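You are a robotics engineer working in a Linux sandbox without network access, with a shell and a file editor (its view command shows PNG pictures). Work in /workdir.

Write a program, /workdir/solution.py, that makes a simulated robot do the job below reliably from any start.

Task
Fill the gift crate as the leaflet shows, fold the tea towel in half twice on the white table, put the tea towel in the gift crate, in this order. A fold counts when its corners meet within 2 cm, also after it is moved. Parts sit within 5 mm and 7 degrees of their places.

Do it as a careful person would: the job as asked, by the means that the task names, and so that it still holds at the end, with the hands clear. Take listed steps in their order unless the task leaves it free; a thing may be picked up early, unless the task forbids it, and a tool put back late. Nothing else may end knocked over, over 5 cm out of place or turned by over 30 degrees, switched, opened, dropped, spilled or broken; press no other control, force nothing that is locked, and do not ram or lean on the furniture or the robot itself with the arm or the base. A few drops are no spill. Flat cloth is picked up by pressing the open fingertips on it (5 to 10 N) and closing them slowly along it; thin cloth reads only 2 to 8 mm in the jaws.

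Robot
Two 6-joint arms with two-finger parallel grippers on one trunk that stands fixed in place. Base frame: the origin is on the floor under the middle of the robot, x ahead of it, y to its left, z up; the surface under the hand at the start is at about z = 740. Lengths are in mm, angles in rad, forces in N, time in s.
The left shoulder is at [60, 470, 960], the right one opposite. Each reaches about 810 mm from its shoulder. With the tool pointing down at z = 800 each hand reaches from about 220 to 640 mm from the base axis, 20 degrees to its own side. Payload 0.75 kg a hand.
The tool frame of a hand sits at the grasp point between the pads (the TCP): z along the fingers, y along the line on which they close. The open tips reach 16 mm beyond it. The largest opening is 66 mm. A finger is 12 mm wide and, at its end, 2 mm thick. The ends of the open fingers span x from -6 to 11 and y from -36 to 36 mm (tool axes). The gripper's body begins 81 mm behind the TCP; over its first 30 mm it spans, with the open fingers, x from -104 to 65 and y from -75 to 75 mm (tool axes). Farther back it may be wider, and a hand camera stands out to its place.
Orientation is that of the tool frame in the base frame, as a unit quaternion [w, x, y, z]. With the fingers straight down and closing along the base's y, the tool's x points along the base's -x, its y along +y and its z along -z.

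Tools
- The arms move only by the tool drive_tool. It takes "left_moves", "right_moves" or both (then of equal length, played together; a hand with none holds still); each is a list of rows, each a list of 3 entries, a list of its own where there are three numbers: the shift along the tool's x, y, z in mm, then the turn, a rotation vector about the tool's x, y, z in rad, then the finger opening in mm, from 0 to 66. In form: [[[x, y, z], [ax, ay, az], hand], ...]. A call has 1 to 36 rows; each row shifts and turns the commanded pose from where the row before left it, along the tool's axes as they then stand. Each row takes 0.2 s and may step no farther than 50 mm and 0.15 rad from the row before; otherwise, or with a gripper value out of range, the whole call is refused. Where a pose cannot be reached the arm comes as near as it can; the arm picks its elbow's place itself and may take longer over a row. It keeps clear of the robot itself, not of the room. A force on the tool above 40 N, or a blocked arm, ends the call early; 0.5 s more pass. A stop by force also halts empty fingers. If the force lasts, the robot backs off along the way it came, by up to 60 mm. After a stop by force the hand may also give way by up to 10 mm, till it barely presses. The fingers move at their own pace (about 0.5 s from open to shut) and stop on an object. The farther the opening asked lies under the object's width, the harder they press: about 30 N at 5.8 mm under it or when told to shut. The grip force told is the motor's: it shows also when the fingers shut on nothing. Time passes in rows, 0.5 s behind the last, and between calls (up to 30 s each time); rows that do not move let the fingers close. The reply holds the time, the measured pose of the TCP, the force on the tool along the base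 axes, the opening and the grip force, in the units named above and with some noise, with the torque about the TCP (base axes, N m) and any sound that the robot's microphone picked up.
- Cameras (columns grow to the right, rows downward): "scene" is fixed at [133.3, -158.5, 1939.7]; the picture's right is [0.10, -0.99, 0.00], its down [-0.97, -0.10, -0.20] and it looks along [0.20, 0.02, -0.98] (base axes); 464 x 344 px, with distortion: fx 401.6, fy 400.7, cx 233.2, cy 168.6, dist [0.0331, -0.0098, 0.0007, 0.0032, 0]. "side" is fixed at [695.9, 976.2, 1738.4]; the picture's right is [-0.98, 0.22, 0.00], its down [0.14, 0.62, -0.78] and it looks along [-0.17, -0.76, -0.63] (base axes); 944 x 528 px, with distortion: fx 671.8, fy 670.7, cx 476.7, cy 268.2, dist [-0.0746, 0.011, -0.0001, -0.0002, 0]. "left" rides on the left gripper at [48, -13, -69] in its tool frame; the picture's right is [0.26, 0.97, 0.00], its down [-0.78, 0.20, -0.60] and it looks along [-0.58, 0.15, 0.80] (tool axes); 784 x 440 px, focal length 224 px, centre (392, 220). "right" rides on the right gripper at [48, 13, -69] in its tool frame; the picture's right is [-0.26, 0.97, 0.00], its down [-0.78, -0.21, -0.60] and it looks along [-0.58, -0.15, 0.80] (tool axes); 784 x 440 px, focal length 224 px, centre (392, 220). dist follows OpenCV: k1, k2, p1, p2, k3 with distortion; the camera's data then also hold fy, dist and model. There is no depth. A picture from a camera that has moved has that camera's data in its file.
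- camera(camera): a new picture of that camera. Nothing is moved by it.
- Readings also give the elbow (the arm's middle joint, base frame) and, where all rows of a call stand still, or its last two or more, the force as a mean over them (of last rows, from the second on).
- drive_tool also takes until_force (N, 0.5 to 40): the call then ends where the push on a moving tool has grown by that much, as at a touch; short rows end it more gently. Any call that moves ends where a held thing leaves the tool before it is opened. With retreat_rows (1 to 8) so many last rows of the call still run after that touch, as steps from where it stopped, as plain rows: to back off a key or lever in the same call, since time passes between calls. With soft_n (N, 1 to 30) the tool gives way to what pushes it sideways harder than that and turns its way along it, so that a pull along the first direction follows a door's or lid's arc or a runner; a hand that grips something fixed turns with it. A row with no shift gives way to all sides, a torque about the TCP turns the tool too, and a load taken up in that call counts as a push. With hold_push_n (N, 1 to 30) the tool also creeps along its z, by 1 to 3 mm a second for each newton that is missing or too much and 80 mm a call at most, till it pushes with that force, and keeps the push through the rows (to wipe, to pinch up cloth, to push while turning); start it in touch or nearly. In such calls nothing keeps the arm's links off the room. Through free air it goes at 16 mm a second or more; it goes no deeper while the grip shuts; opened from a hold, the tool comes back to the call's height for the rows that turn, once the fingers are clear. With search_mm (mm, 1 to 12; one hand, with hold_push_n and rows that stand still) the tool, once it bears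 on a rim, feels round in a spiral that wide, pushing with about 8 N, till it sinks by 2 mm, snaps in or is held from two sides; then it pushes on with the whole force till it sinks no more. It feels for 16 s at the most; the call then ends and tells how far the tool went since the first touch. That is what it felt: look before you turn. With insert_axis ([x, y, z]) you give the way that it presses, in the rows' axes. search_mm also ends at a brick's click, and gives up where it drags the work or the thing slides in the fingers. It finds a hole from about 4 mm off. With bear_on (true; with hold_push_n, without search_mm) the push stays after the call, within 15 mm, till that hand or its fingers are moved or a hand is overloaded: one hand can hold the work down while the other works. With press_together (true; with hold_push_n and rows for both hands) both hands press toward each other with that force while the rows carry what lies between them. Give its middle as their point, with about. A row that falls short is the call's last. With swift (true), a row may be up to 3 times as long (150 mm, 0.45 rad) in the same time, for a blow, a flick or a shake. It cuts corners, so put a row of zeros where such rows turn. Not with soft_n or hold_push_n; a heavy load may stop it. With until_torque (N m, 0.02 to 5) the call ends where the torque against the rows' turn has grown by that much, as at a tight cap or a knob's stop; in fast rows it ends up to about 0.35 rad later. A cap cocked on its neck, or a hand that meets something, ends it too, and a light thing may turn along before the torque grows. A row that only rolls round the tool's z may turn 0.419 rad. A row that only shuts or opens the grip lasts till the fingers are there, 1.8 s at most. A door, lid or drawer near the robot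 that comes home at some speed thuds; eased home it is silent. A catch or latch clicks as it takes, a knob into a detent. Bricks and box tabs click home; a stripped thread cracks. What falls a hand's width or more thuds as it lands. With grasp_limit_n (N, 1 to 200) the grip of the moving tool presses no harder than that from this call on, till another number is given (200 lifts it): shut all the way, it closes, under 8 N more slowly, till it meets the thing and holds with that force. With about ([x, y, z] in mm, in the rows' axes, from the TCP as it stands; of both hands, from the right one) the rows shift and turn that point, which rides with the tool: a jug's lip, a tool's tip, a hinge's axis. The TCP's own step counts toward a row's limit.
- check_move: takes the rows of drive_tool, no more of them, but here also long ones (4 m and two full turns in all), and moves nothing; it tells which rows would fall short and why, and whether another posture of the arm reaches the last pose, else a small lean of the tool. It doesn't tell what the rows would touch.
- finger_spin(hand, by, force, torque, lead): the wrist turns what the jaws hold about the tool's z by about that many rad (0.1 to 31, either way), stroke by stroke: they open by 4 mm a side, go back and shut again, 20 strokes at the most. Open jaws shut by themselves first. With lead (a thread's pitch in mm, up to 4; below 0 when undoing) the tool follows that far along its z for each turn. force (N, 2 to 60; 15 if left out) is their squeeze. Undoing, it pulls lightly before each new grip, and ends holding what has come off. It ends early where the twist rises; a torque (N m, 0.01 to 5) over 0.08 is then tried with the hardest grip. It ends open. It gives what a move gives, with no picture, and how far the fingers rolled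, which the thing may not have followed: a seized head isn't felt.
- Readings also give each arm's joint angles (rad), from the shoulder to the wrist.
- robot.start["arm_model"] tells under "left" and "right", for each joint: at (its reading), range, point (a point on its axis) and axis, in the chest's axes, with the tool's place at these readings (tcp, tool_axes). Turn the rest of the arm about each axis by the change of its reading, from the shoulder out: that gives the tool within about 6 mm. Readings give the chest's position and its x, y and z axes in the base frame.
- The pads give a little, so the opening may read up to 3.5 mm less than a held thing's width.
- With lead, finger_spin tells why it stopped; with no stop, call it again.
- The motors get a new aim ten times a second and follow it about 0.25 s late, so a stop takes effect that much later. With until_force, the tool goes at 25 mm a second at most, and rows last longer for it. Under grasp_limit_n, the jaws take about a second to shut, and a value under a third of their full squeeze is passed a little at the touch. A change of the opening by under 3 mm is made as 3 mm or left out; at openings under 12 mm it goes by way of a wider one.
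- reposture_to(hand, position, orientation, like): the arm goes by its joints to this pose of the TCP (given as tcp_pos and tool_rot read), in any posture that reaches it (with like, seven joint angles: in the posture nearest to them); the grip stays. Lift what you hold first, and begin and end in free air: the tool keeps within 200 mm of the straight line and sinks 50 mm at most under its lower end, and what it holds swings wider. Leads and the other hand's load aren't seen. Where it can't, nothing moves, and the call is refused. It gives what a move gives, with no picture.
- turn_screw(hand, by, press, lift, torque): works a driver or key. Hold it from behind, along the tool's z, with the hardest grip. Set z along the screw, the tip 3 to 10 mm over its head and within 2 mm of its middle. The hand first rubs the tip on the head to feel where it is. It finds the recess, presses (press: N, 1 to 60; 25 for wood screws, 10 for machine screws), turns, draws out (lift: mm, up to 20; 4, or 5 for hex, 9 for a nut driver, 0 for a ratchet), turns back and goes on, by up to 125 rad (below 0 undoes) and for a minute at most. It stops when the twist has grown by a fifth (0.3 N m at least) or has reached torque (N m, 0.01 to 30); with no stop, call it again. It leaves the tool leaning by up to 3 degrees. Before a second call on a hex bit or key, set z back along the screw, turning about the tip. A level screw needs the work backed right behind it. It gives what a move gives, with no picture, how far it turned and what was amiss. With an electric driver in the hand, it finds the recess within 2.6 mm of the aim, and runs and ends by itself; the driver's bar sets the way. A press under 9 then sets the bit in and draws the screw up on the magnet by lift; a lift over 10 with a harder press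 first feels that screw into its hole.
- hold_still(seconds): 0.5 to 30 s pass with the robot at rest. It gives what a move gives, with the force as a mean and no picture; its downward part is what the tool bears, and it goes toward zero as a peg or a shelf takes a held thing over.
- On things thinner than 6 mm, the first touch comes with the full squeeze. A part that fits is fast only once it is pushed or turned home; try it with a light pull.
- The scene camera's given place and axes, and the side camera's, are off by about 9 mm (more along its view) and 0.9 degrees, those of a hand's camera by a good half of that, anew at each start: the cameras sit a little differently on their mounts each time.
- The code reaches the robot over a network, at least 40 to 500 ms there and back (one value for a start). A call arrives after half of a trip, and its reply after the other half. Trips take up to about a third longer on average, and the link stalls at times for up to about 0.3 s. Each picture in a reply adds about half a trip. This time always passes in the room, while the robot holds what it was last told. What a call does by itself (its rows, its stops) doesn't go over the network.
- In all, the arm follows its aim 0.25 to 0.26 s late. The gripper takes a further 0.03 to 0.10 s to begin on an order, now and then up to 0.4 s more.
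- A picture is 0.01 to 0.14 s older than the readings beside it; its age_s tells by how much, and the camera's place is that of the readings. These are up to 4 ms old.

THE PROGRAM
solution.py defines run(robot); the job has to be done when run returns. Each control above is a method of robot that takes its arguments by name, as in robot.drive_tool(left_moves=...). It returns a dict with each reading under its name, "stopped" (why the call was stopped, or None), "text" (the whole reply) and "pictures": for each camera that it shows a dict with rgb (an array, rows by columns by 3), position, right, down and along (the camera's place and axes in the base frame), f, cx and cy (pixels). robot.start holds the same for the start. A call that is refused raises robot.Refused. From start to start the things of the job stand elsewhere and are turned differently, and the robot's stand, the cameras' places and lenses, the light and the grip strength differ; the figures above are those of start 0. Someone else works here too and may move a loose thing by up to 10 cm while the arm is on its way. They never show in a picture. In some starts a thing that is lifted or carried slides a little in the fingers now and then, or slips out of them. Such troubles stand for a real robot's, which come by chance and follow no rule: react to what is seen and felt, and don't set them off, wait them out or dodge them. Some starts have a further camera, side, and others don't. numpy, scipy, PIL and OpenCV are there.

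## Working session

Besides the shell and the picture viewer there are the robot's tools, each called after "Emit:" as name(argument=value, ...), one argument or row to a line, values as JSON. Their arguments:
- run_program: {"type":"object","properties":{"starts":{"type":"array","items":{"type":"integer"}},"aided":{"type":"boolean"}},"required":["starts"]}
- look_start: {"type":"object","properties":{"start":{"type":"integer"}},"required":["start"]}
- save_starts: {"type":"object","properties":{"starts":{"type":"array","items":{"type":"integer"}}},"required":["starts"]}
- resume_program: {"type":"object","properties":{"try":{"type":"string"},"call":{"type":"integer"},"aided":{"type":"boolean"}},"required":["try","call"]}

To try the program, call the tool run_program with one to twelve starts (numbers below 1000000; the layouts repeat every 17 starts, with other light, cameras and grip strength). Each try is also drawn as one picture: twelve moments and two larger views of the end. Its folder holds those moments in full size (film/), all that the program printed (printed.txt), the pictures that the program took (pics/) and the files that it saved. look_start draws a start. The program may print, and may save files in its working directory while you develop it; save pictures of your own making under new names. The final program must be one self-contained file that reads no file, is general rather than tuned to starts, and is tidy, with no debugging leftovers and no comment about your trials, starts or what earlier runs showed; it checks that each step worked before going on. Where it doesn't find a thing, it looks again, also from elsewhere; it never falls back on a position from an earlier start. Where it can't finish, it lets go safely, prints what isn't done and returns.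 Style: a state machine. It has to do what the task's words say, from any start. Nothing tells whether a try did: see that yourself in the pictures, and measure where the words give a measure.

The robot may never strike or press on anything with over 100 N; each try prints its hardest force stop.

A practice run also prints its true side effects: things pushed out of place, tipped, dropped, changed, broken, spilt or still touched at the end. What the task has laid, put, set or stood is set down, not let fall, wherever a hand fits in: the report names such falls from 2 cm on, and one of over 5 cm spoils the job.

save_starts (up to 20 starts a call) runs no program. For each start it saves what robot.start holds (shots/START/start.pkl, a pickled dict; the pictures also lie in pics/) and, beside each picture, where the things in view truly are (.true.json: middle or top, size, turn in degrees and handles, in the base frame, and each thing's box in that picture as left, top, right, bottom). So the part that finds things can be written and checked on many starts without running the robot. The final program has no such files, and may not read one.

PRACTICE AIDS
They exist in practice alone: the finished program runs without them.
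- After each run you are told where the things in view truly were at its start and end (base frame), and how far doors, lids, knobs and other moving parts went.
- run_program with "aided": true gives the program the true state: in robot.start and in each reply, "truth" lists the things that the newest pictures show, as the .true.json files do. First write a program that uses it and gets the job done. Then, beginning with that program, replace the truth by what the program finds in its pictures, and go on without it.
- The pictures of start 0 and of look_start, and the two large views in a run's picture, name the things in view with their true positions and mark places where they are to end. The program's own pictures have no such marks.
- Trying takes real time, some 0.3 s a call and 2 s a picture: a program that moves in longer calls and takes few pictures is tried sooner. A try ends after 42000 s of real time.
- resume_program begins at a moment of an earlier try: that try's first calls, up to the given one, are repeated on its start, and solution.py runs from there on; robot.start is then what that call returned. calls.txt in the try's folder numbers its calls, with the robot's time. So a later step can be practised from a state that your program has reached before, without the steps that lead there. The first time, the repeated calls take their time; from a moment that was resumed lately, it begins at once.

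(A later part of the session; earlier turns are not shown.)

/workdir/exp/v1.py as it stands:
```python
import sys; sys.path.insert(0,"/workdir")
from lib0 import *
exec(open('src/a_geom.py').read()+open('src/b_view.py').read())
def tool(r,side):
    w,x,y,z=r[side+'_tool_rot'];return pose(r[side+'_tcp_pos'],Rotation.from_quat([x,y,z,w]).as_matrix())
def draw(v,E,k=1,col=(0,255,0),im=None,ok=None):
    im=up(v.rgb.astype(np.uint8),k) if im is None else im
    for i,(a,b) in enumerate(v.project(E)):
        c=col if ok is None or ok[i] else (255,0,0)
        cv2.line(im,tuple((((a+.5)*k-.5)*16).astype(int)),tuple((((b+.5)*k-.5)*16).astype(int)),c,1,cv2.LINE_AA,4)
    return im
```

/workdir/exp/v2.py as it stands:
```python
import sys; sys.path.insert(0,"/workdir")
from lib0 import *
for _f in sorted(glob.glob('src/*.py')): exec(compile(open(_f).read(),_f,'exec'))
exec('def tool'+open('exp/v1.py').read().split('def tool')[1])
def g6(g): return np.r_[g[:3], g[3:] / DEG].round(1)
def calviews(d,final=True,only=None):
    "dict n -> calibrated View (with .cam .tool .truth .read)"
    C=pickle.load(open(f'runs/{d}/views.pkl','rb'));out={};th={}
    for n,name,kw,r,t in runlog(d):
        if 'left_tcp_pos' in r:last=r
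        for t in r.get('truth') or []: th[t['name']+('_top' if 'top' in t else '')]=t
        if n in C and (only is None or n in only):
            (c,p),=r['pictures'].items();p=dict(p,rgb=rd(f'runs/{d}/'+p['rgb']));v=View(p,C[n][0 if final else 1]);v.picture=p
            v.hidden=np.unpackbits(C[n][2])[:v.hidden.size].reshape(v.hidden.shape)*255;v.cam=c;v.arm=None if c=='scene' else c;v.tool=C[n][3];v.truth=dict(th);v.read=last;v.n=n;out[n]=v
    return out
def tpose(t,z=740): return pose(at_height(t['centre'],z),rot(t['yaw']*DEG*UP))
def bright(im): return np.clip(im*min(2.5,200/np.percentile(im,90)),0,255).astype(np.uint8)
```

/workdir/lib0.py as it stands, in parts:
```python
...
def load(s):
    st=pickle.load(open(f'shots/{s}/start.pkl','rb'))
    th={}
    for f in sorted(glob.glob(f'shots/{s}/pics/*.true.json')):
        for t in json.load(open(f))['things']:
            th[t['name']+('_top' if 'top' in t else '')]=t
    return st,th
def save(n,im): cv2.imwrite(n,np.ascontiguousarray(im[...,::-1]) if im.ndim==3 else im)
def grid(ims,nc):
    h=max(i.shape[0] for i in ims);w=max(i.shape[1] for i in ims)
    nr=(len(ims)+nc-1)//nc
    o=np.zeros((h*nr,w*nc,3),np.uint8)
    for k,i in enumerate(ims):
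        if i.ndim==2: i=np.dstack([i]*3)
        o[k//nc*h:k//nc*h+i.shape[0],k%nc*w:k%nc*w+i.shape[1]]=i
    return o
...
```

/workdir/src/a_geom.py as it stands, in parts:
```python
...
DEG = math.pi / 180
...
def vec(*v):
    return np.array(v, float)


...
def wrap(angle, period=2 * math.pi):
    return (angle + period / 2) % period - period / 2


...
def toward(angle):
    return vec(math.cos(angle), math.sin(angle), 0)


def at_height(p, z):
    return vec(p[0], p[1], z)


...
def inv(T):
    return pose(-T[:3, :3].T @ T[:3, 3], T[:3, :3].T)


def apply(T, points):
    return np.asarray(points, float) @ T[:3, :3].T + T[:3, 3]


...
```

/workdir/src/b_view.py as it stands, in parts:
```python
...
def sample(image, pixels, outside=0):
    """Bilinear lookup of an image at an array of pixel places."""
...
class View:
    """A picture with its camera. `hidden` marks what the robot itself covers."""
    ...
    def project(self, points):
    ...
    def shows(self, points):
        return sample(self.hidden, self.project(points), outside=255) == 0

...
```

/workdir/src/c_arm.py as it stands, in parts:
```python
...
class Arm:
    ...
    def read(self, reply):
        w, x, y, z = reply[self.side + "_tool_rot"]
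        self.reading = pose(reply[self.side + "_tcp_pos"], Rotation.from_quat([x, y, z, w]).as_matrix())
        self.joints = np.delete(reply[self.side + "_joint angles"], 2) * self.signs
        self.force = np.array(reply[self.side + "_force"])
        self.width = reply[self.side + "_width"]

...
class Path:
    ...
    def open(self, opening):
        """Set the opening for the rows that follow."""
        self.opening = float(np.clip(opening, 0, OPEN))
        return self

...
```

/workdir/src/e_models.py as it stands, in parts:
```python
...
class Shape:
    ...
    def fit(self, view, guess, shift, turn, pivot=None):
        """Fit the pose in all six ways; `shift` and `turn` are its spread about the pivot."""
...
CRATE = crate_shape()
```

Emit:
run_program(
  starts=[20],
  aided=true,
)

```text
start 20: the program ran to its end; ended at 18 s after 21 calls; force stops 0; side effects: none; picture: runs/006_start20/film.png
truly, at the start (base frame, mm): gift crate middle [482.0, -356.0, 760.0], turned -179.0 degrees; crate divider middle [405.0, 380.0, 767.0], turned -158.0 degrees; rhubarb sauce jar middle [506.0, -117.0, 768.0], turned 51.0 degrees; chia jam jar middle [358.0, -37.0, 768.0], turned -5.0 degrees; maple syrup jar middle [689.0, -253.0, 768.0], turned -65.0 degrees; chutney jar middle [554.0, 69.0, 768.0], turned 144.0 degrees; jam spoon middle [693.0, 426.0, 804.0], turned -64.0 degrees; syrup dipper middle [717.0, 376.0, 800.0], turned -64.0 degrees; tea towel middle [418.0, 170.0, 759.0], its own corners [[531.0, 177.0, 741.0], [452.0, 222.0, 741.0], [290.0, 106.0, 741.0], [380.0, 194.0, 776.0]], 19% lying open; white table top [580.0, 50.0, 740.0], turned 90.0 degrees; gift crate top [482.0, -325.0, 746.0], turned 1.0 degrees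; slotted block middle [405.0, 380.0, 749.0], turned -68.0 degrees
truly, at the end (base frame, mm): gift crate middle [482.0, -356.0, 760.0], turned -179.0 degrees; crate divider middle [405.0, 380.0, 767.0], turned -158.0 degrees; rhubarb sauce jar middle [506.0, -117.0, 768.0], turned 51.0 degrees; chia jam jar middle [358.0, -37.0, 768.0], turned -5.0 degrees; maple syrup jar middle [689.0, -253.0, 768.0], turned -65.0 degrees; chutney jar middle [554.0, 69.0, 768.0], turned 144.0 degrees; jam spoon middle [693.0, 426.0, 804.0], turned -64.0 degrees; syrup dipper middle [717.0, 376.0, 800.0], turned -64.0 degrees; tea towel middle [418.0, 170.0, 759.0], its own corners [[531.0, 177.0, 741.0], [452.0, 222.0, 741.0], [290.0, 106.0, 741.0], [380.0, 194.0, 776.0]], 19% lying open; gift crate top [482.0, -325.0, 746.0], turned 1.0 degrees; gift crate leaflet middle [768.0, 121.0, 873.0], turned -90.0 degrees; slotted block middle [405.0, 380.0, 749.0], turned -68.0 degrees
began 14:22:30
ended 14:23:06 real 36 cpu 2 sim 17.8
```

```bash
cd /workdir && cat >> exp/v2.py <<'E'
def rect(v,o,u,w,ur,wr,k,g=10,gamma=1):
    a,b=np.meshgrid(np.arange(ur[0],ur[1],1/k),np.arange(wr[1],wr[0],-1/k))
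    px=v.project(o+a[...,None]*u+b[...,None]*w).astype(np.float32)
    im=bright(255*(np.maximum(cv2.remap(v.rgb,px,None,cv2.INTER_CUBIC),0)/255)**gamma)
    for x in range(int(np.ceil(ur[0]/g))*g,ur[1],g): im[::6,int((x-ur[0])*k)]=(0,255,0) if x else (0,0,255); cv2.putText(im,str(x),(int((x-ur[0])*k),10),0,.33,(255,0,255))
    for y in range(int(np.ceil(wr[0]/g+.01))*g,wr[1],g): im[int((wr[1]-y)*k),::6]=(0,255,0); cv2.putText(im,str(y),(0,int((wr[1]-y)*k)),0,.33,(255,0,255))
    return im
E
cat > tmp/m2.py <<'E'
exec(open('exp/v2.py').read())
V=calviews('006_start20');print(list(V));ims=[]
for n in (11,14,17,20):
    v=V[n];T=V[n+1].tool;print(apply(inv(T),v.eye))
    ims.append(rect(v,T[:3,3],T[:3,0] if n==11 else T[:3,1],-T[:3,2],(-130,110),(-30,240),2,20,.5))
save('tmp/a.png',grid(ims[:3],3))
E
python3 tmp/m2.py
```

```text
[2, 3, 5, 6, 8, 9, 11, 12, 14, 15, 17, 18, 20, 21]
[  11.12  300.84 -145.69]
[-305.38   14.03 -145.2 ]
[-306.83   13.71 -145.25]
[ 307.19  -13.64 -145.83]
```

View /workdir/tmp/a.png

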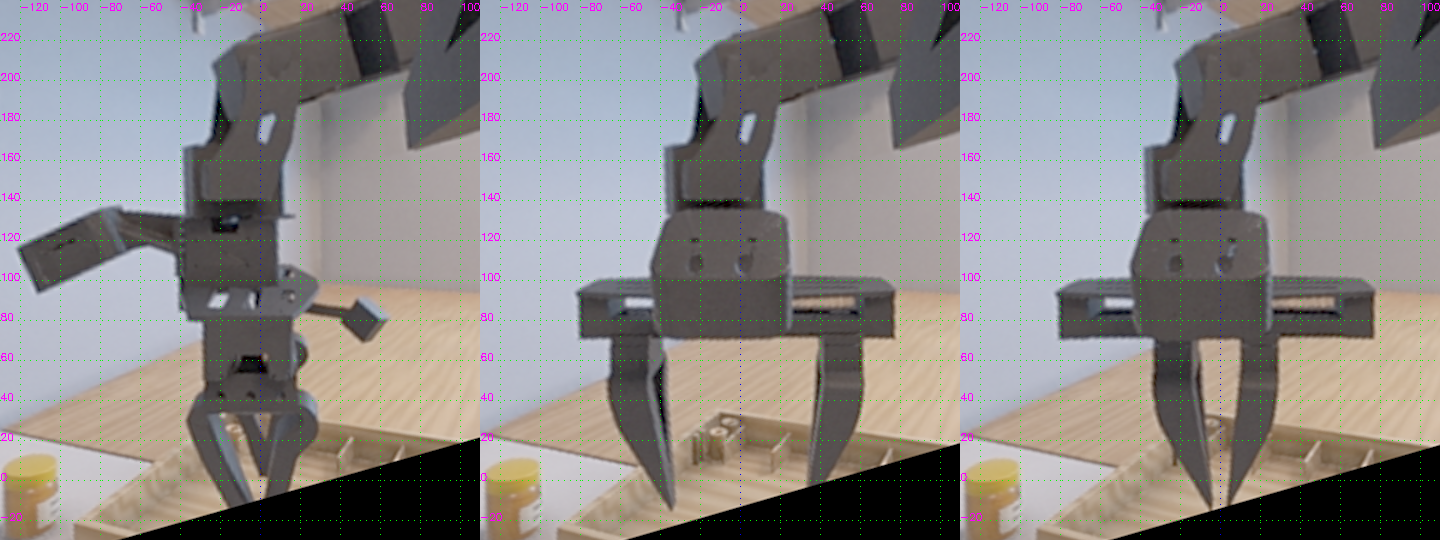

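```bash
cd /workdir && cat > tmp/m3.py <<'E'
exec(open('exp/v2.py').read())
views=[]
for s in range(20):
  st,th=load(s);v=View(st['pictures']['scene']);v.truth=th
  C=tpose(th['gift crate']);f=CRATE.fit(v,C,vec(12,12,3),vec(.005,.005,.02));v.T=C@inv(f.pose)@v.T
  views.append(v)
  if s<17:
    l=th['gift crate leaflet'];h=th.get('spoon holder',{'centre':[0,0],'yaw':0});w=th['white table_top']['top']
    print(s,'table',w[:2],'leaf',l['centre'][:2],l['yaw'],'hold',h['centre'][:2],h['yaw'],'crate',th['gift crate']['centre'][:2],th['gift crate']['yaw'],'blk',th['crate divider']['centre'][:2],round(wrap(th['crate divider']['yaw'],180)),round(f.share,2))
for d in glob.glob('runs/005*'):
  try: views+=list(calviews(d[5:]).values())
  except Exception as e: pass
cols={'rhubarb sauce jar':(255,0,0),'chia jam jar':(150,0,255),'maple syrup jar':(230,200,0),'chutney jar':(0,160,0),'crate divider':(0,0,0),'gift crate':(0,200,200),'spoon holder':(255,120,0),'jam spoon':(0,0,255),'slotted block':(255,150,255),'syrup dipper':(0,255,0)}
im=np.full((700,1400,3),255,np.uint8)
for x in np.arange(-2,2.1,.5):
  im[:,int(300+x*140)]=220;im[int(350-x*140)]=220
for v in views:
  g=np.stack(np.meshgrid(np.arange(280,600,8.),np.arange(-200,420,8.),[740.]),-1).reshape(-1,3);g=g[v.shows(g)]
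  if len(g)<200: continue
  c=sample(v.rgb,v.project(g));c=c[c.min(1)>=np.percentile(c.min(1),50)];white=np.median(c,0)
  def put(P,col,r=3):
    if not v.shows(P[None])[0]: return
    c=np.log((sample(v.rgb,v.project(P[None]))[0]/white+.04))
    cv2.circle(im,(int(300+(c[0]-c[1])*140),int(350-(c[2]-c[1])*140)),r,col,-1)
    cv2.circle(im,(int(1250+c.mean()*250),int(350-(c[2]-c[0])*140)),r,col,-1)
  for P in g[::23]: put(P,(170,170,170),1)
  for n,col in cols.items():
    if n in v.truth:
      t=v.truth[n];put(at_height(t['centre'],{'gift crate':746,'crate divider':786,'spoon holder':752,'jam spoon':840,'syrup dipper':846,'slotted block':757}.get(n,796))+(toward(t['yaw']*DEG)*14 if 'block' in n else 0),col)
save('tmp/a.png',im)
E
python3 tmp/m3.py
```

```text
0 table [530.0, -100.0] leaf [739.0, -25.0] -90.0 hold [527.0, 138.0] -68.0 crate [435.0, -477.0] 89.0 blk [405.0, 265.0] 24 0.62Traceback (most recent call last):
  File "/workdir/tmp/m3.py", line 8, in <module>
    l=th['gift crate leaflet'];h=th.get('spoon holder',{'centre':[0,0],'yaw':0});w=th['white table_top']['top']
      ~~^^^^^^^^^^^^^^^^^^^^^^
KeyError: 'gift crate leaflet'
```

View /workdir/tmp/a.png

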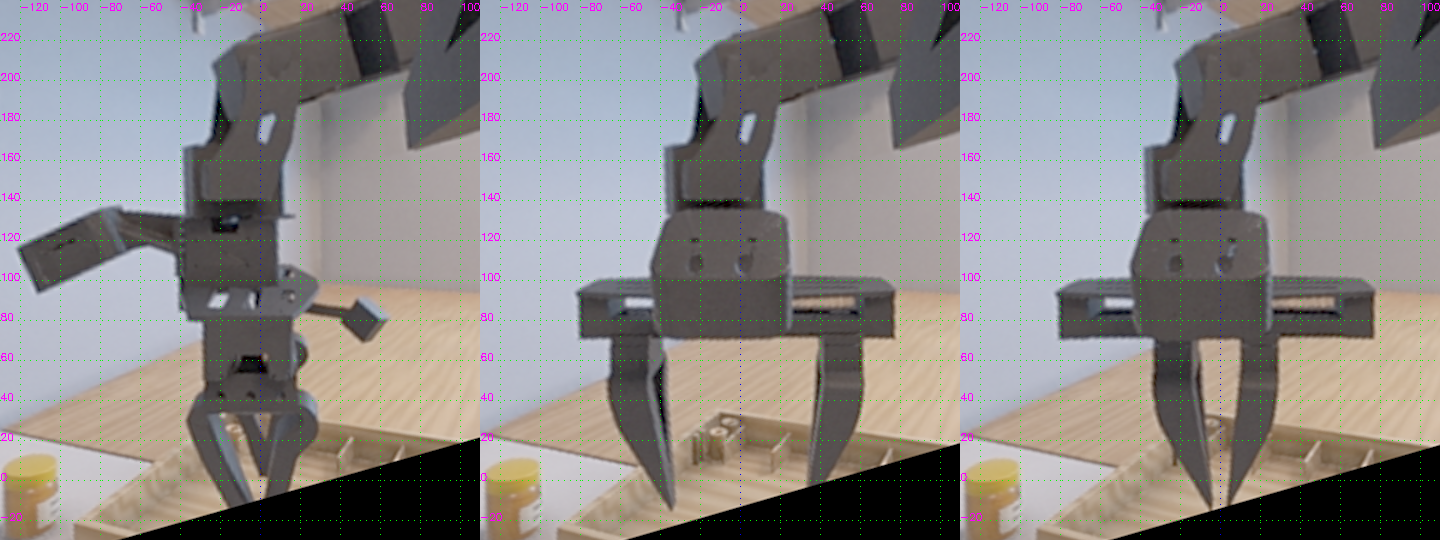

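```bash
cd /workdir && python3 - <<'E'
s=open('tmp/m3.py').read()
s=s.replace("l=th['gift crate leaflet']","N={'centre':[0,0],'yaw':0,'top':[0,0]};l=th.get('gift crate leaflet',N)").replace("th['white table_top']","th.get('white table_top',N)").replace("th['crate divider']","th.get('crate divider',N)")
open('tmp/m3.py','w').write(s)
E
rm tmp/a.png; python3 tmp/m3.py | sed 's/\.0//g'
```

```text
0 table [530, -100] leaf [739, -25] -90 hold [527, 138] -68 crate [435, -477] 89 blk [405, 265] 24 0.62
1 table [580, 50] leaf [0, 0] 0 hold [0, 0] 0 crate [430, -234] -93 blk [412, 342] -33 0.66
2 table [580, -50] leaf [0, 0] 0 hold [0, 0] 0 crate [435, -332] -92 blk [410, 299] -14 0.76
3 table [580, 50] leaf [0, 0] 0 hold [0, 0] 0 crate [482, -356] -179 blk [405, 380] 22 0.73
4 table [530, 0] leaf [0, 0] 0 hold [0, 0] 0 crate [423, -270] 93 blk [379, 354] 7 0.75
5 table [530, 0] leaf [739, 75] -90 hold [590, 254] -116 crate [410, -189] -174 blk [413, 340] -19 0.82
6 table [580, 50] leaf [0, 0] 0 hold [0, 0] 0 crate [618, -385] -56 blk [406, 348] -19 0.61
7 table [580, -50] leaf [709, -4] -90 hold [0, 0] 0 crate [444, -220] -6 blk [461, 216] 9 0.72
8 table [530, 0] leaf [734, 36] -90 hold [0, 0] 0 crate [439, -323] -102 blk [429, 268] 12 0.74
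9 table [530, 0] leaf [724, 132] -92 hold [0, 0] 0 crate [429, -357] 98 blk [433, 318] -24 0.61
10 table [530, 0] leaf [0, 0] 0 hold [0, 0] 0 crate [416, -375] 85 blk [442, 295] 34 0.69
11 table [580, 0] leaf [0, 0] 0 hold [0, 0] 0 crate [416, -197] 88 blk [433, 356] -7 0.84
12 table [530, 0] leaf [707, 86] -92 hold [538, 286] -110 crate [420, -261] 86 blk [370, 301] -25 0.75
13 table [530, 0] leaf [0, 0] 0 hold [0, 0] 0 crate [393, -295] -89 blk [424, 367] 21 0.78
14 table [580, -50] leaf [0, 0] 0 hold [0, 0] 0 crate [438, -345] -91 blk [473, 301] 34 0.74
15 table [530, 0] leaf [739, 69] -92 hold [632, 363] -74 crate [460, -175] 10 blk [419, 278] 12 0.76
16 table [530, -50] leaf [725, -51] -88 hold [588, 276] -107 crate [399, -280] -91 blk [413, 239] -11 0.73
```

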